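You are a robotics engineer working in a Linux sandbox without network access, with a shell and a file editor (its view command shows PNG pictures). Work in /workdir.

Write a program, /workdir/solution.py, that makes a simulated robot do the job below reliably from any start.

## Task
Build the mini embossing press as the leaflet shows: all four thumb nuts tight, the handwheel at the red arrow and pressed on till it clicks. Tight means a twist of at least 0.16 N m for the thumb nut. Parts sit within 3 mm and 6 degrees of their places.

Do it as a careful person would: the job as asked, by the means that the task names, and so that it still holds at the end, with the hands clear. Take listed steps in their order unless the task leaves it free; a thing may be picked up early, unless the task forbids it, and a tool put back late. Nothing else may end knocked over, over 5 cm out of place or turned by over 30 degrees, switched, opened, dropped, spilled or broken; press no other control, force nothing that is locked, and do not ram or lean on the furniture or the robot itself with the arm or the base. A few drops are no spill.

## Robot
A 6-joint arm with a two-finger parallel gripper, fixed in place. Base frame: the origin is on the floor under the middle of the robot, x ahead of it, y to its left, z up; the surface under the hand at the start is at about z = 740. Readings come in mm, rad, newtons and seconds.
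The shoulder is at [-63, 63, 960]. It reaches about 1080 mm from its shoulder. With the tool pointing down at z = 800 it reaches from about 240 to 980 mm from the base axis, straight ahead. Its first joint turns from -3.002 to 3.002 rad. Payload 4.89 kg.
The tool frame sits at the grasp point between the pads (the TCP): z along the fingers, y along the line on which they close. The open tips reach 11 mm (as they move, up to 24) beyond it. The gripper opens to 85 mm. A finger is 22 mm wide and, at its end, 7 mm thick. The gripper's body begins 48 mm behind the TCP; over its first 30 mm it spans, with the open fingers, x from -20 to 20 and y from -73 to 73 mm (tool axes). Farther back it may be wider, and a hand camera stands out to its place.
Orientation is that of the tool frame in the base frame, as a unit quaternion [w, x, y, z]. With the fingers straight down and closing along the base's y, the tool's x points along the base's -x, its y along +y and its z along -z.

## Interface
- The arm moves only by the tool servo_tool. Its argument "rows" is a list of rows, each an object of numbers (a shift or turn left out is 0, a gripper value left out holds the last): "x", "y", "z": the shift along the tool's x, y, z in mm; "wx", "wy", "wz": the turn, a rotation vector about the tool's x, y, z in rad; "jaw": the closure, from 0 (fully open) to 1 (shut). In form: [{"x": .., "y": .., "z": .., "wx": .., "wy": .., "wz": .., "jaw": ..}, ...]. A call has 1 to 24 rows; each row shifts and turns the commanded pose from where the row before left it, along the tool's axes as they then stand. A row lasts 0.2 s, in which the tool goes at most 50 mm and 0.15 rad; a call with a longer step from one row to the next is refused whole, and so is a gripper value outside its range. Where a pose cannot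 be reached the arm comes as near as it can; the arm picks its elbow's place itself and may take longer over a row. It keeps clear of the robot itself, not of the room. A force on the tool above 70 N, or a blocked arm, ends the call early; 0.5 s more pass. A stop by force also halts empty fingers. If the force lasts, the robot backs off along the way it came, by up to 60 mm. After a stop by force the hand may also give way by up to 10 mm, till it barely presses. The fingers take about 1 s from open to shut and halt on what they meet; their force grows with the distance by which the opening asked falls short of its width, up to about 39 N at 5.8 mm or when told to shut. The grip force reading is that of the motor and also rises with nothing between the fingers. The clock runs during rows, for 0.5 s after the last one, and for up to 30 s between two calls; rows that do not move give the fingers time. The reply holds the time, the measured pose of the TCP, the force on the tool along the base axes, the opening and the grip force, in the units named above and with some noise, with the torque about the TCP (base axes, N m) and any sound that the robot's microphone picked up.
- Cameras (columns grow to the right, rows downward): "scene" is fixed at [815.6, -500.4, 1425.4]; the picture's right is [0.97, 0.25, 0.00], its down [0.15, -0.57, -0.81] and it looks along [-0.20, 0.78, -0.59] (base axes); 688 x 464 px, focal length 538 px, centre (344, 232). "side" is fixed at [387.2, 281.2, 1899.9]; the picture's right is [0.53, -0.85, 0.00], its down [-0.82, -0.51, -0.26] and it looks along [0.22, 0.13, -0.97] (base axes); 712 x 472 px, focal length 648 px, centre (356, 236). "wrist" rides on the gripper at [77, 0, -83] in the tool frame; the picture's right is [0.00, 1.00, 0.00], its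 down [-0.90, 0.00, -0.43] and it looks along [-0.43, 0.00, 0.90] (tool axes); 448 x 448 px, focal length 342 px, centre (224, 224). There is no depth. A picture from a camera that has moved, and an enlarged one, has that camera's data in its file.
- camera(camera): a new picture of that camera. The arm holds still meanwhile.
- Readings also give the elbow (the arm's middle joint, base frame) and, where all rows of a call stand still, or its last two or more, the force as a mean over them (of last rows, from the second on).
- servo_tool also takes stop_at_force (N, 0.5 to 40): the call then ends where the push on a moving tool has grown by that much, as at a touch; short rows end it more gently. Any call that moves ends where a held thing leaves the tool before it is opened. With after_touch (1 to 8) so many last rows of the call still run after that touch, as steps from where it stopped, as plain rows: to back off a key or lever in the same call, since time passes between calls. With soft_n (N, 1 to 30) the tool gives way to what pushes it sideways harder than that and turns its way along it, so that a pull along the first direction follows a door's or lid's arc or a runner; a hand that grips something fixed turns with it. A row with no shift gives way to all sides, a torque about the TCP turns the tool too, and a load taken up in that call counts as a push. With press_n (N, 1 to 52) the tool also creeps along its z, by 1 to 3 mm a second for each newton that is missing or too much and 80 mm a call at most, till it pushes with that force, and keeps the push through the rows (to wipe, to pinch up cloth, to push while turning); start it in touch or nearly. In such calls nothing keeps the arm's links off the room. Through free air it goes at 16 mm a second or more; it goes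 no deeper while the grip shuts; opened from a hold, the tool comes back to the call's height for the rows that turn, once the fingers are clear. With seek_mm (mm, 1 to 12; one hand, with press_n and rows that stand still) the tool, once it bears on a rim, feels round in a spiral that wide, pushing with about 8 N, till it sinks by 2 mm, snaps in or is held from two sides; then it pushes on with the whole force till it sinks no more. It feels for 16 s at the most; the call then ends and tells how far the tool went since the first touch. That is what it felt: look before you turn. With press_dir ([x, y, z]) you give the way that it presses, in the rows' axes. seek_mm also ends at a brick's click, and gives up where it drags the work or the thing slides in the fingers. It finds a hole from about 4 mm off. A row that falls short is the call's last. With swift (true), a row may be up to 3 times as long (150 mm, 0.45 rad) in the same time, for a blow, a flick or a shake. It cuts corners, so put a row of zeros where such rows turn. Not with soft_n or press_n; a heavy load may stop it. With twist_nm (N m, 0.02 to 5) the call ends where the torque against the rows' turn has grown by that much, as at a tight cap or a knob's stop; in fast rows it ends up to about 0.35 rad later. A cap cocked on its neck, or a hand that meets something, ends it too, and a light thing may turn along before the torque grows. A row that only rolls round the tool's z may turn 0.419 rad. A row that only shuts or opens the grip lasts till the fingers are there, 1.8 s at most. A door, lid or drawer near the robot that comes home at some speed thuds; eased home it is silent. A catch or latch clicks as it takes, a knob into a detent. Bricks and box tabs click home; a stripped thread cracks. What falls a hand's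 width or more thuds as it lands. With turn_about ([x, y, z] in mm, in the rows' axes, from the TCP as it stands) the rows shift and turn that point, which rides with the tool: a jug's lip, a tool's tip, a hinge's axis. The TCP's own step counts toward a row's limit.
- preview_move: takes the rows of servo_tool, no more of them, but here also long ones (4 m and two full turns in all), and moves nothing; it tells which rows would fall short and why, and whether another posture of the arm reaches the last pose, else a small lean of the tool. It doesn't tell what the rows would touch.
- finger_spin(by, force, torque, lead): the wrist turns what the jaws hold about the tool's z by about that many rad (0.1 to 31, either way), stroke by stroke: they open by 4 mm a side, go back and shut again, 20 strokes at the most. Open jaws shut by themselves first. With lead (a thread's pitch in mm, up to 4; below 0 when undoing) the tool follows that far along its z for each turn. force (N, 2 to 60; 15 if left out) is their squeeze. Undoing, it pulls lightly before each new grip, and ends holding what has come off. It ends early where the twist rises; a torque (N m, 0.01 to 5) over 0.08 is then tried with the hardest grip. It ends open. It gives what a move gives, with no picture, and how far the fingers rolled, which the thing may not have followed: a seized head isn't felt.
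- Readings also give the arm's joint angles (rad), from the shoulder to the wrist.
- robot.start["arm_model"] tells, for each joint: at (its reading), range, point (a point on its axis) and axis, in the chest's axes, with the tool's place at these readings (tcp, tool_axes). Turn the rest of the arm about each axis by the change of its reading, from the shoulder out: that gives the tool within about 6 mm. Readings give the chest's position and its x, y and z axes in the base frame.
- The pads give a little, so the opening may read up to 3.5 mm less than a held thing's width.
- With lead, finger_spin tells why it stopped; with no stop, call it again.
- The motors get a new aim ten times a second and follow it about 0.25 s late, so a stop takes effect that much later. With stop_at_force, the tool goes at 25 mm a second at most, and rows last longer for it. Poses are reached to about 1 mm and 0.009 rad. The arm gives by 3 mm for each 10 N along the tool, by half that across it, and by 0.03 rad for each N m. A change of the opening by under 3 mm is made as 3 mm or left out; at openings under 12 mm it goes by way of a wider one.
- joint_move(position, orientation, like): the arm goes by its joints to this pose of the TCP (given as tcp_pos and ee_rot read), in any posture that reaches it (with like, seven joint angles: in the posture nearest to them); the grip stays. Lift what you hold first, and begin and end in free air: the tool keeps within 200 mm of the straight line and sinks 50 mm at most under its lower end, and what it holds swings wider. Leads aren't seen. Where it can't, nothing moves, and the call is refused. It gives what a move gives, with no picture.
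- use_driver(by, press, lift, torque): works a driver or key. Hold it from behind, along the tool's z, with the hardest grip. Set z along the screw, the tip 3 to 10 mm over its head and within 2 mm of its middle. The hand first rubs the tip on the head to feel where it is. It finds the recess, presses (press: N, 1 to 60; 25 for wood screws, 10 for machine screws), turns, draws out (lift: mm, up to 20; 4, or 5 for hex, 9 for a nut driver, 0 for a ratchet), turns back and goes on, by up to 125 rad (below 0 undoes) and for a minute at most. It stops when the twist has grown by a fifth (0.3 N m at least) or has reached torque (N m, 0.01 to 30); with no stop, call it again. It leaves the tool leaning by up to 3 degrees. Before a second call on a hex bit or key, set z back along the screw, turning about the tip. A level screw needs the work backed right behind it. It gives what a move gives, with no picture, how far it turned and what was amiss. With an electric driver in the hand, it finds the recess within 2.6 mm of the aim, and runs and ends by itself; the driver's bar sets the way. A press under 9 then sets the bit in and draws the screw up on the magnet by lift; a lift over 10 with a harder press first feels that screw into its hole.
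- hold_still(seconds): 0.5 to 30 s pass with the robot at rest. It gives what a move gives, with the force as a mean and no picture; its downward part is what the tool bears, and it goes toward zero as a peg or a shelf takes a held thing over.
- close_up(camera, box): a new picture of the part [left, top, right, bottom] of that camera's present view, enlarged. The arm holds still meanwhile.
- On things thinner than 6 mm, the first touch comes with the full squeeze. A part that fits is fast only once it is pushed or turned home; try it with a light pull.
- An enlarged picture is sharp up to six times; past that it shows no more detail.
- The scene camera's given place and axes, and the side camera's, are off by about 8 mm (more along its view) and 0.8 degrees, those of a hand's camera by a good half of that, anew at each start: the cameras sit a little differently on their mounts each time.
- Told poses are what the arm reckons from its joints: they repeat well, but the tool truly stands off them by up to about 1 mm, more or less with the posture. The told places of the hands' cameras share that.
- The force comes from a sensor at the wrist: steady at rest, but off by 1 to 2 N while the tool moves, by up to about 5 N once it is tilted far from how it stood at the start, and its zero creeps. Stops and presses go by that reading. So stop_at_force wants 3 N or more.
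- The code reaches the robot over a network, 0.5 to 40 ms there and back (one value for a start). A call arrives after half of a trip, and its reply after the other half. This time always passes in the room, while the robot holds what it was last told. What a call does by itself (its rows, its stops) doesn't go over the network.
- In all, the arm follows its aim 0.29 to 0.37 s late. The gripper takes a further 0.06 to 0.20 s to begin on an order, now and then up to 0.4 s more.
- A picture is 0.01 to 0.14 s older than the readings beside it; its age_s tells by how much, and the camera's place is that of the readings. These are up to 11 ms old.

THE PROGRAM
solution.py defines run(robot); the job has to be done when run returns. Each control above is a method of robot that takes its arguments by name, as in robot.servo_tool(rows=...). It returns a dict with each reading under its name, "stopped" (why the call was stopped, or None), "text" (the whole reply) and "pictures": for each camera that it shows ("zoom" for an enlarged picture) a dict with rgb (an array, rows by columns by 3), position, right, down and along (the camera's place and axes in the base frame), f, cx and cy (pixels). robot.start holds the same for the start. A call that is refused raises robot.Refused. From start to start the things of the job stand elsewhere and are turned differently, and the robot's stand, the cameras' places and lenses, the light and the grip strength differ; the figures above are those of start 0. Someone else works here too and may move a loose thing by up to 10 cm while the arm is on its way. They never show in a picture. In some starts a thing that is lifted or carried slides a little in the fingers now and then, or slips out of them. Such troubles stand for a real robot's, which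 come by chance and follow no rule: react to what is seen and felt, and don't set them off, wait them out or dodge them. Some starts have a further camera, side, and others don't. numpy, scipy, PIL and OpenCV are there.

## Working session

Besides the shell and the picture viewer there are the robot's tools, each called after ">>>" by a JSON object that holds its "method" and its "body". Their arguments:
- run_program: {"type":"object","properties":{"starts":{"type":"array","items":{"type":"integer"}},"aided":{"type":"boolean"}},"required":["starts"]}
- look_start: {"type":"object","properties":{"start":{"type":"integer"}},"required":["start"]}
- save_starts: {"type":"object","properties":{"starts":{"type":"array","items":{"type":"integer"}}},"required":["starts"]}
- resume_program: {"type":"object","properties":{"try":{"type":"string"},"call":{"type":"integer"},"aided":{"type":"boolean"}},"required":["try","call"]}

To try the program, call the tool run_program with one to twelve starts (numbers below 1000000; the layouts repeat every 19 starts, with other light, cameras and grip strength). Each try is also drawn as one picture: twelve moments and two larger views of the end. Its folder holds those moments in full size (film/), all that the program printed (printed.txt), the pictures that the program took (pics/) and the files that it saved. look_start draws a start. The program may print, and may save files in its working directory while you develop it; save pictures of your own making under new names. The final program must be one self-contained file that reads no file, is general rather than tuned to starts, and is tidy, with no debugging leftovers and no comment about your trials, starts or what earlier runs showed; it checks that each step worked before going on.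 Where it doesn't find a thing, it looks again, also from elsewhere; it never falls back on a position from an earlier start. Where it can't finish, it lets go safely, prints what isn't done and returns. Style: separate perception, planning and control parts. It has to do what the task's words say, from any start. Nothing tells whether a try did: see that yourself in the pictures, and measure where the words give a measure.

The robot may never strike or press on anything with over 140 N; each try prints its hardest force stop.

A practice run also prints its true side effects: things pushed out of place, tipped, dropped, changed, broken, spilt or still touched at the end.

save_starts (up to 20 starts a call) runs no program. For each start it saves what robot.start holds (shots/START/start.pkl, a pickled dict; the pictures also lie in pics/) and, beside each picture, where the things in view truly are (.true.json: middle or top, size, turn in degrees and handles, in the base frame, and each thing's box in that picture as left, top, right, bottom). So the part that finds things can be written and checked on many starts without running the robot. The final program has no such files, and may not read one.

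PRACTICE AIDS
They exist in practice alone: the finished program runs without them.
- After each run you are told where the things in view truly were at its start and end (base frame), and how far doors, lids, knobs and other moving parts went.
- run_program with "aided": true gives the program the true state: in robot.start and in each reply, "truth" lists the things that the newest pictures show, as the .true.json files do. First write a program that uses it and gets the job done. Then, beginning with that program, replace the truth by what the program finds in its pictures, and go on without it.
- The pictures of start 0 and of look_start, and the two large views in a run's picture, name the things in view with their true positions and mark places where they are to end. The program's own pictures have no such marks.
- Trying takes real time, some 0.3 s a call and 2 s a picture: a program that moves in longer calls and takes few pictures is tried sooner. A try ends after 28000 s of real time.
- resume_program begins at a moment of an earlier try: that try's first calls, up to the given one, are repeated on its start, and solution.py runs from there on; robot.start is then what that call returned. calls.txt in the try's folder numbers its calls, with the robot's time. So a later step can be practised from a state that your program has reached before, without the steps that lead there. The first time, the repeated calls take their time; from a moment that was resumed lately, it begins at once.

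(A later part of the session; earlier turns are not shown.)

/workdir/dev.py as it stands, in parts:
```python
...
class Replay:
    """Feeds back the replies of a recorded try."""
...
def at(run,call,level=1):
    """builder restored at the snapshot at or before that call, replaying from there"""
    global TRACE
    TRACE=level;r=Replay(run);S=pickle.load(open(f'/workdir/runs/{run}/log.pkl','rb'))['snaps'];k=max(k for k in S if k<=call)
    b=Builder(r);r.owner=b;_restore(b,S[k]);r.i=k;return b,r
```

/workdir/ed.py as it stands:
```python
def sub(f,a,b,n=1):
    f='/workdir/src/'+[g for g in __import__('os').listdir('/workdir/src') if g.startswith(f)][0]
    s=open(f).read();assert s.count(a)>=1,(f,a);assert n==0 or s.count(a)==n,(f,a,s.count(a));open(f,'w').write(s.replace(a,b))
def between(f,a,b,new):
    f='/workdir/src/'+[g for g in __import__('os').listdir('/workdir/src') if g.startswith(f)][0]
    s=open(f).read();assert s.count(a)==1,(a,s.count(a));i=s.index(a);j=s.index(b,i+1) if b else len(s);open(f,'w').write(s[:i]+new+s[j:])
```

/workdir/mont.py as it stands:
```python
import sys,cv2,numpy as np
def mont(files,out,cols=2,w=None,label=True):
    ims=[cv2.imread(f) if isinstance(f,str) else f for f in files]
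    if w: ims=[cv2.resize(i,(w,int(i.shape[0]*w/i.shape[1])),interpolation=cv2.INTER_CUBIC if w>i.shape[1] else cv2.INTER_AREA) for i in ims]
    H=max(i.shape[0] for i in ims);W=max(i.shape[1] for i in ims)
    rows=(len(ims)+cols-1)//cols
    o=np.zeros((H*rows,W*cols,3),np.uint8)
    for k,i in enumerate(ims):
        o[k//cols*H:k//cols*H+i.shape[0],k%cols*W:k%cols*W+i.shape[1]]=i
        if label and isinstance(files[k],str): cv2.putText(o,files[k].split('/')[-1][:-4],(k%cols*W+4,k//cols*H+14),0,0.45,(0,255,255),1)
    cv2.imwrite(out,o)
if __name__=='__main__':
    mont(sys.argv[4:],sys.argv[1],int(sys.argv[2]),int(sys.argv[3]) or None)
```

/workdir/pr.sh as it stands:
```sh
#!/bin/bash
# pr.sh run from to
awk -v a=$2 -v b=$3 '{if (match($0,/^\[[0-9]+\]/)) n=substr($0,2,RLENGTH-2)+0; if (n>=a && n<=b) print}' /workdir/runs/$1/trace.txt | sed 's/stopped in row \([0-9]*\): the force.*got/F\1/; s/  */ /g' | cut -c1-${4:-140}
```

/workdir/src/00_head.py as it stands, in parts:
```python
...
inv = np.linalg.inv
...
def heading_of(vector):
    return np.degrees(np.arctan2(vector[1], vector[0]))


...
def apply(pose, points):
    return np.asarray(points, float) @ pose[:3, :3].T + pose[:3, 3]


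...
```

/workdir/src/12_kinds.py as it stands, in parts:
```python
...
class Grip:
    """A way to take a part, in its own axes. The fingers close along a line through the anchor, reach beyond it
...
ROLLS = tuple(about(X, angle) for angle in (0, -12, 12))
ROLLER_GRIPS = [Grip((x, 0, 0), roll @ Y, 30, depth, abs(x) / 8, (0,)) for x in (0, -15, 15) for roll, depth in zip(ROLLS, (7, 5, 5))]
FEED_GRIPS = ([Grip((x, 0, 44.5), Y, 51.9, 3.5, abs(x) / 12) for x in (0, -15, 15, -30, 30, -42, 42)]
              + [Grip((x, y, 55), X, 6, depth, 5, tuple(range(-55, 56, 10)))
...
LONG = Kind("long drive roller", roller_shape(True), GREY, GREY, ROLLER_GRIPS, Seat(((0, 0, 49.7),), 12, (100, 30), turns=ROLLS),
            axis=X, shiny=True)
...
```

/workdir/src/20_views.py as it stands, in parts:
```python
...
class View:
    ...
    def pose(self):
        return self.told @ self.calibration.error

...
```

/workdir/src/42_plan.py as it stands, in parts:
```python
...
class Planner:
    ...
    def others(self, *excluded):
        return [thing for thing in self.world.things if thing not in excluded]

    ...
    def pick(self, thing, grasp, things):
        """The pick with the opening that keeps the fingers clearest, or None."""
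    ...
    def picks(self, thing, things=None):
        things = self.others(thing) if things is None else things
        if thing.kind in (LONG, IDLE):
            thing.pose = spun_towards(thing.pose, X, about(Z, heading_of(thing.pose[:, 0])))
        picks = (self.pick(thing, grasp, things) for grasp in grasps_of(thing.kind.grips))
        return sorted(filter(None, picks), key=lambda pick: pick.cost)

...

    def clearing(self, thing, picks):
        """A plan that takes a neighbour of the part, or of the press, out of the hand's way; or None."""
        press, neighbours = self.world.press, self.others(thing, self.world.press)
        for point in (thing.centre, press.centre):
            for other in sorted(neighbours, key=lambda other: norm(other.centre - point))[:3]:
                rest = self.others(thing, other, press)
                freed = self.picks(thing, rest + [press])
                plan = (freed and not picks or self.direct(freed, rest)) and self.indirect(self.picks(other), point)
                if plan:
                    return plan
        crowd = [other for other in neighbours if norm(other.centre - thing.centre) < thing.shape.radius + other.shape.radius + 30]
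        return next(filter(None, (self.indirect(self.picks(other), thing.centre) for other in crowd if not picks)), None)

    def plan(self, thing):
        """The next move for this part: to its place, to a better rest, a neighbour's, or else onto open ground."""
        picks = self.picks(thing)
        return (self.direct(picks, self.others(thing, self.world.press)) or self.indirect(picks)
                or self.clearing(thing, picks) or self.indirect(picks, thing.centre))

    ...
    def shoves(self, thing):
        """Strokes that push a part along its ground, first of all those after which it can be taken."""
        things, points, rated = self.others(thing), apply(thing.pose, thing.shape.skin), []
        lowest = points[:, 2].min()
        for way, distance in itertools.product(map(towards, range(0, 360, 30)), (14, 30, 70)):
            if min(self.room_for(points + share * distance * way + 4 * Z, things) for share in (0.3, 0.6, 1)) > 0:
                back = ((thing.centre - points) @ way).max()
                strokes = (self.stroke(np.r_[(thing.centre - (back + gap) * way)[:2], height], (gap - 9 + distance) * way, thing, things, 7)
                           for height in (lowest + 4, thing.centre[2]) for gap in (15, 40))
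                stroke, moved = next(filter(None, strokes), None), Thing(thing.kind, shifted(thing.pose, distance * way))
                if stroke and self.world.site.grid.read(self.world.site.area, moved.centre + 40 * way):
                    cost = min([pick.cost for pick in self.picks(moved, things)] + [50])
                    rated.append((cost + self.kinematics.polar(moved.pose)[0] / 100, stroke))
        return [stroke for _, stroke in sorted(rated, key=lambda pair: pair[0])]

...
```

>>> {"method": "run_program", "body": {"starts": [120,121,122,123,124,125,126,127]}}

```text
start 120: the program ran to its end; ended at 592 s after 313 calls; force stops 0; side effects: none; picture: runs/030_start120/film.png
truly, at the start (base frame, mm): press base middle [714.0, 414.0, 801.0], turned -52.0 degrees; foot bearing middle [475.0, 399.0, 765.0], turned -94.0 degrees; foot bearing middle [568.0, 503.0, 765.0], turned 21.0 degrees; double bearing middle [416.0, 483.0, 765.0], turned 21.0 degrees; double bearing middle [522.0, 629.0, 762.0], turned -40.0 degrees; bearing cap middle [381.0, 313.0, 749.0], turned -63.0 degrees; bearing cap middle [497.0, 697.0, 749.0], turned 150.0 degrees; long drive roller middle [716.0, 39.0, 763.0], turned 41.0 degrees; short idle roller middle [749.0, 88.0, 763.0], turned 41.0 degrees; feed table middle [849.0, 253.0, 779.0], turned -49.0 degrees; feed table middle [1051.0, 193.0, 771.0], turned -157.0 degrees; handle plate middle [779.0, 166.0, 776.0], turned -49.0 degrees; thumb nut middle [288.0, 469.0, 755.0], turned -23.0 degrees; thumb nut middle [338.0, 536.0, 755.0], turned -135.0 degrees; thumb nut middle [383.0, 581.0, 755.0], turned -135.0 degrees; thumb nut middle [429.0, 626.0, 755.0], turned -135.0 degrees
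truly, at the end (base frame, mm): press base middle [716.0, 413.0, 801.0], turned -122.0 degrees; foot bearing middle [752.0, 469.0, 773.0], turned 58.0 degrees; foot bearing middle [681.0, 358.0, 773.0], turned 58.0 degrees; double bearing middle [416.0, 483.0, 765.0], turned 21.0 degrees; double bearing middle [522.0, 629.0, 762.0], turned -40.0 degrees; bearing cap middle [381.0, 313.0, 749.0], turned -63.0 degrees; bearing cap middle [497.0, 697.0, 749.0], turned 150.0 degrees; long drive roller middle [561.0, 314.0, 761.0], turned 98.0 degrees; short idle roller middle [749.0, 88.0, 763.0], turned 41.0 degrees; feed table middle [849.0, 253.0, 779.0], turned -49.0 degrees; feed table middle [1051.0, 193.0, 771.0], turned -157.0 degrees; handle plate middle [564.0, 276.0, 758.0], turned -167.0 degrees; thumb nut middle [288.0, 469.0, 755.0], turned -23.0 degrees; thumb nut middle [338.0, 536.0, 755.0], turned -135.0 degrees; thumb nut middle [383.0, 581.0, 755.0], turned -135.0 degrees; thumb nut middle [429.0, 626.0, 755.0], turned -135.0 degrees
Setback: the foot bearing is not where it was.
Setback: dropped for the test.
Setback: the long drive roller is not where it was.
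Setback: the long drive roller cannot be taken as it lies.
Setback: the long drive roller cannot be taken as it lies.
Setback: the long drive roller cannot be taken as it lies.
Setback: the long drive roller cannot be taken as it lies.
Setback: the long drive roller cannot be taken as it lies.
Setback: the long drive roller cannot be taken as it lies.
Stopped: the long drive roller could not be fitted.
Not fitted: 1 x long drive roller, 2 x feed table, 2 x double bearing, 1 x short idle roller, 2 x bearing cap, 1 x handle plate, 4 x thumb nut, 1 x handwheel.
real s 655 cpu 167 calls 313 pictures 124

start 121: the program ran to its end; ended at 1845 s after 675 calls; force stops 0; side effects: none; picture: runs/030_start121/film.png
truly, at the start (base frame, mm): press base middle [759.0, 468.0, 801.0], turned 46.0 degrees; foot bearing middle [462.0, 436.0, 765.0], turned 31.0 degrees; foot bearing middle [623.0, 632.0, 757.0], turned -154.0 degrees; double bearing middle [466.0, 527.0, 765.0], turned 54.0 degrees; double bearing middle [518.0, 602.0, 765.0], turned 135.0 degrees; bearing cap middle [370.0, 403.0, 755.0], turned -36.0 degrees; bearing cap middle [571.0, 567.0, 757.0], turned -22.0 degrees; long drive roller middle [744.0, 82.0, 763.0], turned 47.0 degrees; short idle roller middle [771.0, 134.0, 763.0], turned 47.0 degrees; feed table middle [853.0, 310.0, 779.0], turned -43.0 degrees; feed table middle [995.0, 271.0, 775.0], turned 87.0 degrees; handle plate middle [792.0, 216.0, 776.0], turned -43.0 degrees; thumb nut middle [293.0, 561.0, 755.0], turned -135.0 degrees; thumb nut middle [338.0, 607.0, 755.0], turned -135.0 degrees; thumb nut middle [383.0, 652.0, 755.0], turned -135.0 degrees; thumb nut middle [495.0, 748.0, 747.0], turned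 108.0 degrees
truly, at the end (base frame, mm): press base middle [735.0, 457.0, 801.0], turned -144.0 degrees; foot bearing middle [789.0, 496.0, 773.0], turned 36.0 degrees; foot bearing middle [682.0, 419.0, 773.0], turned 36.0 degrees; double bearing middle [681.0, 419.0, 807.0], turned 36.0 degrees; double bearing middle [789.0, 497.0, 807.0], turned 36.0 degrees; bearing cap middle [682.0, 419.0, 833.0], turned -144.0 degrees; bearing cap middle [789.0, 497.0, 833.0], turned -144.0 degrees; long drive roller middle [724.0, 450.0, 789.0], turned 126.0 degrees; short idle roller middle [736.0, 458.0, 823.0], turned 126.0 degrees; feed table middle [709.0, 494.0, 787.0], turned -144.0 degrees; feed table middle [762.0, 421.0, 787.0], turned 36.0 degrees; handle plate middle [736.0, 458.0, 860.0], turned -144.0 degrees; thumb nut middle [773.0, 518.0, 856.0], turned 155.0 degrees; thumb nut middle [666.0, 441.0, 856.0], turned -82.0 degrees; thumb nut middle [804.0, 474.0, 856.0], turned -51.0 degrees; thumb nut middle [698.0, 397.0, 856.0], turned -173.0 degrees
Setback: dropped for the test.
Setback: dropped for the test.
Setback: dropped for the test.
Setback: the part slipped out of the fingers.
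The press is built.
real s 1665 cpu 180 calls 675 pictures 206

start 122: the program ran to its end; ended at 2134 s after 854 calls; force stops 0; side effects: none; picture: runs/030_start122/film.png
truly, at the start (base frame, mm): press base middle [661.0, 443.0, 801.0], turned -16.0 degrees; foot bearing middle [375.0, 425.0, 765.0], turned 159.0 degrees; foot bearing middle [503.0, 613.0, 765.0], turned 133.0 degrees; double bearing middle [405.0, 507.0, 765.0], turned 23.0 degrees; double bearing middle [611.0, 624.0, 761.0], turned 160.0 degrees; bearing cap middle [317.0, 469.0, 756.0], turned 81.0 degrees; bearing cap middle [483.0, 738.0, 753.0], turned 80.0 degrees; long drive roller middle [723.0, 69.0, 763.0], turned 44.0 degrees; short idle roller middle [753.0, 119.0, 763.0], turned 44.0 degrees; feed table middle [862.0, 281.0, 779.0], turned -143.0 degrees; feed table middle [1025.0, 300.0, 771.0], turned 115.0 degrees; handle plate middle [779.0, 199.0, 776.0], turned -46.0 degrees; thumb nut middle [249.0, 544.0, 755.0], turned -103.0 degrees; thumb nut middle [338.0, 607.0, 755.0], turned -135.0 degrees; thumb nut middle [382.0, 626.0, 755.0], turned -145.0 degrees; thumb nut middle [434.0, 653.0, 755.0], turned -163.0 degrees
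truly, at the end (base frame, mm): press base middle [660.0, 443.0, 801.0], turned -126.0 degrees; foot bearing middle [699.0, 497.0, 773.0], turned 54.0 degrees; foot bearing middle [622.0, 389.0, 773.0], turned 54.0 degrees; double bearing middle [622.0, 389.0, 807.0], turned -126.0 degrees; double bearing middle [699.0, 497.0, 807.0], turned 54.0 degrees; bearing cap middle [699.0, 496.0, 833.0], turned -126.0 degrees; bearing cap middle [622.0, 389.0, 833.0], turned 54.0 degrees; long drive roller middle [652.0, 432.0, 789.0], turned 144.0 degrees; short idle roller middle [661.0, 443.0, 823.0], turned -36.0 degrees; feed table middle [696.0, 416.0, 787.0], turned 54.0 degrees; feed table middle [623.0, 469.0, 787.0], turned 54.0 degrees; handle plate middle [660.0, 442.0, 860.0], turned -126.0 degrees; thumb nut middle [643.0, 373.0, 856.0], turned -93.0 degrees; thumb nut middle [721.0, 480.0, 856.0], turned 114.0 degrees; thumb nut middle [599.0, 405.0, 856.0], turned 86.0 degrees; thumb nut middle [677.0, 512.0, 856.0], turned 113.0 degrees
Setback: dropped for the test.
Setback: dropped for the test.
Setback: dropped for the test.
Setback: the double bearing is not where it was.
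Setback: dropped for the test.
Setback: dropped for the test.
Setback: the fingers met something on the way to the short idle roller.
Setback: the fingers met something on the way to the short idle roller.
Setback: dropped for the test.
Setback: dropped for the test.
The press is built.
real s 1951 cpu 268 calls 854 pictures 275

start 123: the program ran to its end; ended at 1881 s after 709 calls; force stops 0; side effects: none; picture: runs/030_start123/film.png
truly, at the start (base frame, mm): press base middle [762.0, 565.0, 801.0], turned -40.0 degrees; foot bearing middle [433.0, 534.0, 765.0], turned -34.0 degrees; foot bearing middle [642.0, 736.0, 757.0], turned 55.0 degrees; double bearing middle [431.0, 604.0, 765.0], turned -45.0 degrees; double bearing middle [556.0, 864.0, 757.0], turned 8.0 degrees; bearing cap middle [401.0, 653.0, 757.0], turned 98.0 degrees; bearing cap middle [485.0, 743.0, 757.0], turned -45.0 degrees; long drive roller middle [750.0, 190.0, 763.0], turned 45.0 degrees; short idle roller middle [780.0, 241.0, 763.0], turned 45.0 degrees; feed table middle [869.0, 413.0, 779.0], turned -45.0 degrees; feed table middle [1033.0, 320.0, 777.0], turned -157.0 degrees; handle plate middle [805.0, 321.0, 776.0], turned -45.0 degrees; thumb nut middle [273.0, 642.0, 749.0], turned -174.0 degrees; thumb nut middle [373.0, 713.0, 755.0], turned -135.0 degrees; thumb nut middle [420.0, 745.0, 755.0], turned 163.0 degrees; thumb nut middle [464.0, 803.0, 755.0], turned -135.0 degrees
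truly, at the end (base frame, mm): press base middle [691.0, 518.0, 801.0], turned -141.0 degrees; foot bearing middle [639.0, 475.0, 773.0], turned -140.0 degrees; foot bearing middle [742.0, 560.0, 773.0], turned 39.0 degrees; double bearing middle [742.0, 560.0, 807.0], turned -141.0 degrees; double bearing middle [640.0, 476.0, 807.0], turned 40.0 degrees; bearing cap middle [640.0, 476.0, 833.0], turned 40.0 degrees; bearing cap middle [741.0, 560.0, 833.0], turned -140.0 degrees; long drive roller middle [681.0, 509.0, 789.0], turned 129.0 degrees; short idle roller middle [691.0, 518.0, 823.0], turned 129.0 degrees; feed table middle [662.0, 552.0, 787.0], turned -141.0 degrees; feed table middle [719.0, 482.0, 787.0], turned -141.0 degrees; handle plate middle [691.0, 518.0, 860.0], turned -141.0 degrees; thumb nut middle [724.0, 580.0, 856.0], turned -118.0 degrees; thumb nut middle [622.0, 496.0, 856.0], turned 18.0 degrees; thumb nut middle [657.0, 455.0, 856.0], turned 93.0 degrees; thumb nut middle [759.0, 539.0, 856.0], turned -88.0 degrees
Setback: dropped for the test.
Setback: dropped for the test.
Setback: the feed table cannot be taken as it lies.
Setback: the feed table cannot be taken as it lies.
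Setback: dropped for the test.
Setback: dropped for the test.
The press is built.
real s 1931 cpu 210 calls 709 pictures 217

start 124: the program ran to its end; ended at 1948 s after 746 calls; force stops 0; side effects: none; picture: runs/030_start124/film.png
truly, at the start (base frame, mm): press base middle [631.0, 413.0, 801.0], turned -130.0 degrees; foot bearing middle [339.0, 363.0, 763.0], turned 83.0 degrees; foot bearing middle [527.0, 524.0, 765.0], turned 50.0 degrees; double bearing middle [357.0, 518.0, 765.0], turned -13.0 degrees; double bearing middle [476.0, 676.0, 762.0], turned -59.0 degrees; bearing cap middle [394.0, 425.0, 757.0], turned 101.0 degrees; bearing cap middle [534.0, 632.0, 749.0], turned -179.0 degrees; long drive roller middle [667.0, 54.0, 763.0], turned 41.0 degrees; short idle roller middle [700.0, 103.0, 763.0], turned 41.0 degrees; feed table middle [799.0, 269.0, 779.0], turned -49.0 degrees; feed table middle [944.0, 310.0, 771.0], turned -51.0 degrees; handle plate middle [729.0, 181.0, 776.0], turned -49.0 degrees; thumb nut middle [199.0, 508.0, 751.0], turned -44.0 degrees; thumb nut middle [292.0, 579.0, 755.0], turned -134.0 degrees; thumb nut middle [329.0, 609.0, 755.0], turned -47.0 degrees; thumb nut middle [386.0, 647.0, 755.0], turned 26.0 degrees
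truly, at the end (base frame, mm): press base middle [631.0, 413.0, 801.0], turned -130.0 degrees; foot bearing middle [674.0, 464.0, 773.0], turned 50.0 degrees; foot bearing middle [589.0, 363.0, 773.0], turned 50.0 degrees; double bearing middle [674.0, 464.0, 807.0], turned 50.0 degrees; double bearing middle [588.0, 363.0, 807.0], turned -130.0 degrees; bearing cap middle [588.0, 362.0, 833.0], turned 49.0 degrees; bearing cap middle [673.0, 463.0, 833.0], turned -130.0 degrees; long drive roller middle [622.0, 402.0, 789.0], turned 140.0 degrees; short idle roller middle [631.0, 413.0, 823.0], turned -40.0 degrees; feed table middle [597.0, 442.0, 787.0], turned -130.0 degrees; feed table middle [666.0, 384.0, 787.0], turned -130.0 degrees; handle plate middle [631.0, 413.0, 860.0], turned 50.0 degrees; thumb nut middle [609.0, 345.0, 856.0], turned -67.0 degrees; thumb nut middle [694.0, 446.0, 856.0], turned -100.0 degrees; thumb nut middle [568.0, 379.0, 856.0], turned 143.0 degrees; thumb nut middle [653.0, 480.0, 856.0], turned 80.0 degrees
Setback: dropped for the test.
Setback: the feed table is not where it was.
Setback: dropped for the test.
Setback: dropped for the test.
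Setback: dropped for the test.
The press is built.
real s 1874 cpu 222 calls 746 pictures 244

start 125: the program ran to its end; ended at 2034 s after 812 calls; force stops 0; side effects: none; picture: runs/030_start125/film.png
truly, at the start (base frame, mm): press base middle [764.0, 471.0, 801.0], turned -130.0 degrees; foot bearing middle [420.0, 439.0, 765.0], turned 7.0 degrees; foot bearing middle [596.0, 611.0, 765.0], turned -132.0 degrees; double bearing middle [425.0, 529.0, 765.0], turned -44.0 degrees; double bearing middle [549.0, 736.0, 762.0], turned 111.0 degrees; bearing cap middle [508.0, 632.0, 757.0], turned -144.0 degrees; bearing cap middle [654.0, 695.0, 749.0], turned 57.0 degrees; long drive roller middle [774.0, 116.0, 763.0], turned 45.0 degrees; short idle roller middle [803.0, 167.0, 763.0], turned 45.0 degrees; feed table middle [891.0, 339.0, 779.0], turned -45.0 degrees; feed table middle [1011.0, 246.0, 779.0], turned 120.0 degrees; handle plate middle [827.0, 247.0, 776.0], turned -45.0 degrees; thumb nut middle [320.0, 631.0, 755.0], turned 44.0 degrees; thumb nut middle [389.0, 634.0, 755.0], turned 137.0 degrees; thumb nut middle [410.0, 683.0, 755.0], turned -134.0 degrees; thumb nut middle [527.0, 792.0, 747.0], turned -55.0 degrees
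truly, at the end (base frame, mm): press base middle [728.0, 460.0, 801.0], turned -130.0 degrees; foot bearing middle [771.0, 511.0, 773.0], turned -130.0 degrees; foot bearing middle [685.0, 410.0, 773.0], turned -130.0 degrees; double bearing middle [772.0, 511.0, 807.0], turned -130.0 degrees; double bearing middle [685.0, 410.0, 807.0], turned 50.0 degrees; bearing cap middle [772.0, 510.0, 833.0], turned -130.0 degrees; bearing cap middle [686.0, 410.0, 833.0], turned -130.0 degrees; long drive roller middle [720.0, 450.0, 789.0], turned 140.0 degrees; short idle roller middle [729.0, 460.0, 823.0], turned 140.0 degrees; feed table middle [762.0, 431.0, 787.0], turned 50.0 degrees; feed table middle [694.0, 490.0, 787.0], turned 49.0 degrees; handle plate middle [728.0, 461.0, 860.0], turned 50.0 degrees; thumb nut middle [706.0, 392.0, 856.0], turned 113.0 degrees; thumb nut middle [750.0, 528.0, 856.0], turned -31.0 degrees; thumb nut middle [665.0, 427.0, 856.0], turned -78.0 degrees; thumb nut middle [792.0, 493.0, 856.0], turned -10.0 degrees
Setback: the feed table is not where it was.
Setback: dropped for the test.
Setback: the short idle roller is not where it was.
Setback: dropped for the test.
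Setback: dropped for the test.
Setback: dropped for the test.
Setback: dropped for the test.
The press is built.
real s 1794 cpu 209 calls 812 pictures 254

start 126: the program ran to its end; ended at 1892 s after 770 calls; force stops 0; side effects: none; picture: runs/030_start126/film.png
truly, at the start (base frame, mm): press base middle [607.0, 500.0, 801.0], turned 71.0 degrees; foot bearing middle [270.0, 450.0, 765.0], turned -120.0 degrees; foot bearing middle [426.0, 586.0, 765.0], turned -45.0 degrees; double bearing middle [216.0, 514.0, 765.0], turned -2.0 degrees; double bearing middle [515.0, 663.0, 757.0], turned -18.0 degrees; bearing cap middle [348.0, 510.0, 757.0], turned -48.0 degrees; bearing cap middle [375.0, 776.0, 754.0], turned -84.0 degrees; long drive roller middle [624.0, 124.0, 763.0], turned 45.0 degrees; short idle roller middle [654.0, 175.0, 763.0], turned 45.0 degrees; feed table middle [731.0, 369.0, 779.0], turned -101.0 degrees; feed table middle [901.0, 309.0, 771.0], turned -31.0 degrees; handle plate middle [678.0, 255.0, 776.0], turned -45.0 degrees; thumb nut middle [184.0, 597.0, 755.0], turned -135.0 degrees; thumb nut middle [226.0, 622.0, 755.0], turned 83.0 degrees; thumb nut middle [293.0, 696.0, 755.0], turned 56.0 degrees; thumb nut middle [321.0, 732.0, 755.0], turned -135.0 degrees
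truly, at the end (base frame, mm): press base middle [608.0, 501.0, 801.0], turned -159.0 degrees; foot bearing middle [670.0, 525.0, 773.0], turned 21.0 degrees; foot bearing middle [546.0, 478.0, 773.0], turned 21.0 degrees; double bearing middle [545.0, 478.0, 807.0], turned 21.0 degrees; double bearing middle [670.0, 525.0, 807.0], turned 21.0 degrees; bearing cap middle [669.0, 525.0, 833.0], turned -159.0 degrees; bearing cap middle [546.0, 478.0, 833.0], turned -159.0 degrees; long drive roller middle [595.0, 497.0, 789.0], turned 111.0 degrees; short idle roller middle [608.0, 502.0, 823.0], turned 111.0 degrees; feed table middle [592.0, 544.0, 787.0], turned 21.0 degrees; feed table middle [623.0, 459.0, 787.0], turned -159.0 degrees; handle plate middle [608.0, 502.0, 860.0], turned -159.0 degrees; thumb nut middle [679.0, 500.0, 856.0], turned 134.0 degrees; thumb nut middle [556.0, 453.0, 856.0], turned 133.0 degrees; thumb nut middle [660.0, 550.0, 856.0], turned -30.0 degrees; thumb nut middle [536.0, 503.0, 856.0], turned -119.0 degrees
Setback: dropped for the test.
Setback: the part slipped out of the fingers.
Setback: dropped for the test.
Setback: dropped for the test.
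Setback: dropped for the test.
Setback: dropped for the test.
Setback: dropped for the test.
The press is built.
real s 1697 cpu 196 calls 770 pictures 237

start 127: the program ran to its end; ended at 2103 s after 812 calls; force stops 0; side effects: none; picture: runs/030_start127/film.png
truly, at the start (base frame, mm): press base middle [746.0, 488.0, 801.0], turned 163.0 degrees; foot bearing middle [455.0, 509.0, 765.0], turned -150.0 degrees; foot bearing middle [567.0, 619.0, 765.0], turned -108.0 degrees; double bearing middle [409.0, 430.0, 762.0], turned -98.0 degrees; double bearing middle [659.0, 689.0, 757.0], turned 160.0 degrees; bearing cap middle [389.0, 576.0, 757.0], turned -45.0 degrees; bearing cap middle [509.0, 680.0, 757.0], turned 117.0 degrees; long drive roller middle [774.0, 116.0, 763.0], turned 45.0 degrees; short idle roller middle [803.0, 167.0, 763.0], turned 45.0 degrees; feed table middle [891.0, 339.0, 779.0], turned -45.0 degrees; feed table middle [1067.0, 343.0, 771.0], turned -65.0 degrees; handle plate middle [827.0, 247.0, 776.0], turned -45.0 degrees; thumb nut middle [354.0, 596.0, 755.0], turned -21.0 degrees; thumb nut middle [373.0, 668.0, 755.0], turned 131.0 degrees; thumb nut middle [399.0, 730.0, 752.0], turned -127.0 degrees; thumb nut middle [464.0, 733.0, 755.0], turned -135.0 degrees
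truly, at the end (base frame, mm): press base middle [716.0, 476.0, 801.0], turned -156.0 degrees; foot bearing middle [777.0, 502.0, 773.0], turned -156.0 degrees; foot bearing middle [656.0, 449.0, 773.0], turned 24.0 degrees; double bearing middle [777.0, 502.0, 807.0], turned 24.0 degrees; double bearing middle [656.0, 449.0, 807.0], turned 24.0 degrees; bearing cap middle [655.0, 449.0, 833.0], turned -156.0 degrees; bearing cap middle [776.0, 502.0, 833.0], turned -156.0 degrees; long drive roller middle [704.0, 470.0, 789.0], turned 114.0 degrees; short idle roller middle [716.0, 475.0, 823.0], turned 114.0 degrees; feed table middle [698.0, 517.0, 787.0], turned -157.0 degrees; feed table middle [734.0, 435.0, 787.0], turned -156.0 degrees; handle plate middle [716.0, 476.0, 860.0], turned -156.0 degrees; thumb nut middle [766.0, 527.0, 856.0], turned -126.0 degrees; thumb nut middle [666.0, 425.0, 856.0], turned 26.0 degrees; thumb nut middle [787.0, 478.0, 856.0], turned 93.0 degrees; thumb nut middle [645.0, 474.0, 856.0], turned -66.0 degrees
Setback: the part slipped out of the fingers.
Setback: dropped for the test.
Setback: dropped for the test.
Setback: dropped for the test.
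Setback: the thumb nut is caught.
Setback: dropped for the test.
The press is built.
real s 1888 cpu 214 calls 812 pictures 241
```

```bash
cd /workdir && ./pr.sh 030_start120 135 320 150 | grep -v "SNAP\|width\|recheck\|hold"
```

```text
[138] foot bearing [507. 499. 764.] [-0. 0. 1.] tilt 0 w 17.75 36 cost 1.8 fit [-66. 0. 33.]
[151] base 1695 [-0.67 0.31 0.01 -0.01 -0.01 0.03] 0.83
[154] base 1447 [ 0.17 -0.09 0.01 -0.02 -0.01 -0.02] 0.84
[157] slide short -0.1 force [-1. -0.8 3.4] off [ 0.2 0.2 -0.1 -0.2 0.1 -0. ]
[161] sits [-0.5 0.1 0.2 0.2 -0.3 -0.1] 0.93 base [-0.1 0.3 -0.1 0. ]
[161] == foot bearing done at 301.2
[167] long drive roller [716. 39. 762.] [-0. -0. 1.] tilt 12 w 30 48 cost 1.1 fit [ 0. 0. 50.]
[178] DROP long drive roller [722. 135. 840.] to press 279 t 5.1 in 3.1 11.1
Setback: dropped for the test.
[216] astray long drive roller [(array([742., 118., 781.]), array([-0.11, -0.09, 0.99]), np.False_)]
[216] sought; missing []
[224] handle plate [748. 148. 775.] [ 0.05 -0.01 1. ] tilt 0 w 15.6 24 cost 12.2 put [564. 276. 739.]
[240] stop: F11 [563.2 275.9 783. ] [-1.4 -0.4 -0.9] 16.0
[248] astray long drive roller []
Setback: the long drive roller is not where it was.
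[254] sought; missing []
[258] astray long drive roller [(array([562., 314., 760.]), array([0. , 0.01, 1. ]), np.False_)]
Setback: the long drive roller cannot be taken as it lies.
[264] sought; missing []
[270] astray long drive roller [(array([561., 314., 760.]), array([0., 0., 1.]), np.False_)]
Setback: the long drive roller cannot be taken as it lies.
[276] sought; missing []
[280] astray long drive roller [(array([561., 314., 760.]), array([-0. , 0.02, 1. ]), np.False_)]
Setback: the long drive roller cannot be taken as it lies.
[286] sought; missing []
[290] astray long drive roller [(array([561., 314., 760.]), array([-0.01, 0.03, 1. ]), np.False_)]
Setback: the long drive roller cannot be taken as it lies.
[296] sought; missing []
[302] astray long drive roller [(array([561., 314., 760.]), array([-0.01, -0. , 1. ]), np.False_)]
Setback: the long drive roller cannot be taken as it lies.
[308] sought; missing []
[312] astray long drive roller [(array([561., 314., 760.]), array([-0. , 0.03, 1. ]), np.False_)]
Setback: the long drive roller cannot be taken as it lies.
Stopped: the long drive roller could not be fitted.
Not fitted: 1 x long drive roller, 2 x feed table, 2 x double bearing, 1 x short idle roller, 2 x bearing cap, 1 x handle plate, 4 x thumb nut, 1 x ha
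```

View /workdir/runs/030_start120/film.png

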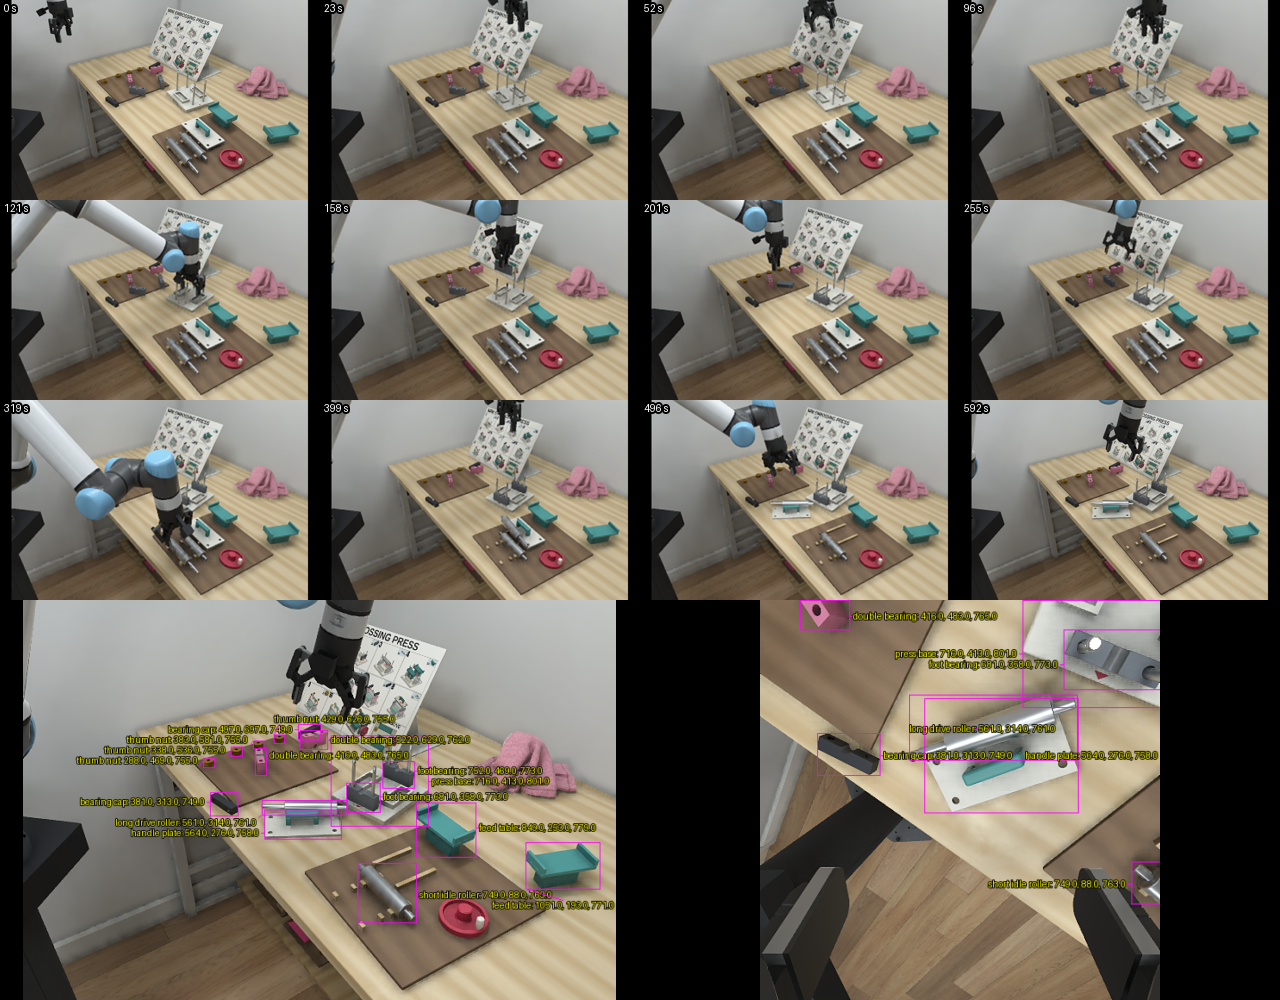

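```bash
cd /workdir && python - <<'E'
from ed import *
between('12','ROLLER_GRIPS =','FEED_GRIPS =','''ROLLER_GRIPS = ([Grip((x, 0, 0), roll @ Y, 30, depth, abs(x) / 8, (0,))
                 for x in (0, -15, 15, -32, 32, -48, 48) for roll, depth in zip(ROLLS, (7, 5, 5))]
                + [Grip((x, 0, 0), Y, 11.9, 4, 10, (0,)) for x in (-69, 69)])
''')
sub('42','''    def clearing(self, thing, picks):
        """A plan that takes a neighbour of the part, or of the press, out of the hand's way; or None."""
        press, neighbours = self.world.press, self.others(thing, self.world.press)
''','''    def clearing(self, thing, picks):
        """A plan that takes a neighbour of the part, or of the press, out of the hand's way; or None."""
        def carries(other):
            beneath = thing.centre - np.outer(np.arange(0, 60, 3), Z)
            return other.shape.solid.distance(apply(inv(other.pose), beneath)).min() < 3

        press = self.world.press
        neighbours = [other for other in self.others(thing, press) if not carries(other)]
''')
sub('42','''        lowest = points[:, 2].min()
        for way, distance in itertools.product(map(towards, range(0, 360, 30)), (14, 30, 70)):''','''        lowest, ways = points[:, 2].min(), map(towards, heading_of(thing.pose[:, 0]) + np.arange(0, 360, 30))
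        for way, distance in itertools.product(ways, (14, 30, 70)):''')
E
cat > t59.py <<'E'
from dev import *
for run,call in (('030_start120',220),('030_start120',264)):
    b,r=at(run,call,0);w,p=b.world,b.planner
    th=next(t for t in w.loose if t.kind is LONG);print(th.centre,th.pose[:3,0])
    for k in p.picks(th)[:6]: print('  ',inv(k.grasp.hold)[:3,3],k.grasp.width,k.opening,round(k.cost,1))
    t=time.time();plan=p.plan(th);print(plan and (plan.pick.thing.kind.name,inv(plan.pick.grasp.hold)[:3,3],plan.fitted,plan.goal[:3,3]),time.time()-t)
    print([s.run for s in p.shoves(th)][:4])
r=Replay('030_start121')
print([(round(e[2]['width'],1),e[2]['wrist_force'][2],e[2]['wrist_torque']) for e in r.log if e[0]=='camera' and 29<e[2]['width']<30.3])
E
python t59.py; grep -n "SNAP" runs/030_start120/trace.txt | sed -n 5,12p | tr '\n' ' '
```

```text
[742.31 117.54 780.69] [ 0.5  -0.86 -0.11]
   [-0.    3.89 18.29] 30 48 1.0
   [ 0.    3.89 18.29] 30 48 1.0
   [-15.     3.89  18.29] 30 48 2.9
   [-15.     3.89  18.29] 30 48 2.9
   [15.    3.89 18.29] 30 48 3.0
   [15.    3.89 18.29] 30 48 3.0
('long drive roller', array([ 0.  ,  3.89, 18.29]), True, array([ 0. ,  0. , 49.7])) 0.37419795989990234
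[]
[561.27 313.67 759.59] [-0.99 -0.15  0.  ]
   [-48.   -0.   16.7] 30 48 6.8
   [-48.     3.89  18.29] 30 48 7.3
   [69.    0.   20.59] 11.9 29.9 12.3
   [69.   -0.   20.59] 11.9 29.9 12.3
('long drive roller', array([-48. ,  -0. ,  16.7]), False, array([240.71, 647.96, 754.12])) 1.1671533584594727
[]
50:[161] SNAP 60:[216] SNAP 68:[243] SNAP 72:[254] SNAP 76:[264] SNAP 80:[276] SNAP 84:[286] SNAP 88:[296] SNAP Traceback (most recent call last):
  File "/workdir/t59.py", line 9, in <module>
    print([(round(e[2]['width'],1),e[2]['wrist_force'][2],e[2]['wrist_torque']) for e in r.log if e[0]=='camera' and 29<e[2]['width']<30.3])
                                                                                                                        ~~~~^^^^^^^^^
KeyError: 'width'
```

```bash
cd /workdir && ls && wc -l src/*.py && cat build.py
```

```text
B.npy
__pycache__
build.py
collect.py
dev.py
dims.py
e1.py
e2.py
ed.py
he0.npy
held_0.pkl
held_1.pkl
meas.py
mkexp.py
mont.py
old
pics
pr.sh
res_0.pkl
res_1.pkl
runs
shots
showlog.py
sm.sh
solution.py
src
start0
t1.py
t10.py
t11.py
t12.py
t13.py
t14.py
t15.py
t16.py
t17.py
t18.py
t19.py
t2.py
t20.py
t21.py
t22.py
t23.py
t24.py
t25.py
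t26.py
t27.py
t28.py
t29.py
t3.py
t30.py
t31.py
t32.py
t33.py
t34.py
t35.py
t36.py
t37.py
t38.py
t39.py
t4.py
t40.py
t41.py
t42.py
t43.py
t44.py
t45.py
t46.py
t47.py
t48.py
t49.py
t5.py
t50.py
t51.py
t52.py
t53.py
t54.py
t55.py
t56.py
t57.py
t58.py
t59.py
t6.py
t7.py
t8.py
t9.py
tail_dev.py
v
xl2.py
xlib.py
    80 src/00_head.py
   271 src/10_shapes.py
   122 src/12_kinds.py
   174 src/20_views.py
   134 src/22_fit.py
   316 src/24_find.py
   193 src/26_world.py
    64 src/40_kin.py
   427 src/42_plan.py
   114 src/50_arm.py
   572 src/60_job.py
  2467 total
import glob,sys,re
parts=[open(f).read().strip('\n') for f in sorted(glob.glob('/workdir/src/[0-9]*.py'))]
text='\n\n\n'.join(parts)+'\n'
if 'final' in sys.argv:
    text=re.sub(r'\n\n\ndef trace\(.*?print\(\*words\)','',text,flags=re.S)
    text='\n'.join(l for l in text.split('\n') if not l.lstrip().startswith('trace('))
else:
    text+=open('/workdir/tail_dev.py').read()+''.join(a+'\n' for a in sys.argv[1:])
compile(text,'solution.py','exec')
open('/workdir/solution.py','w').write(text);print(len(text.split('\n')),'lines')
```

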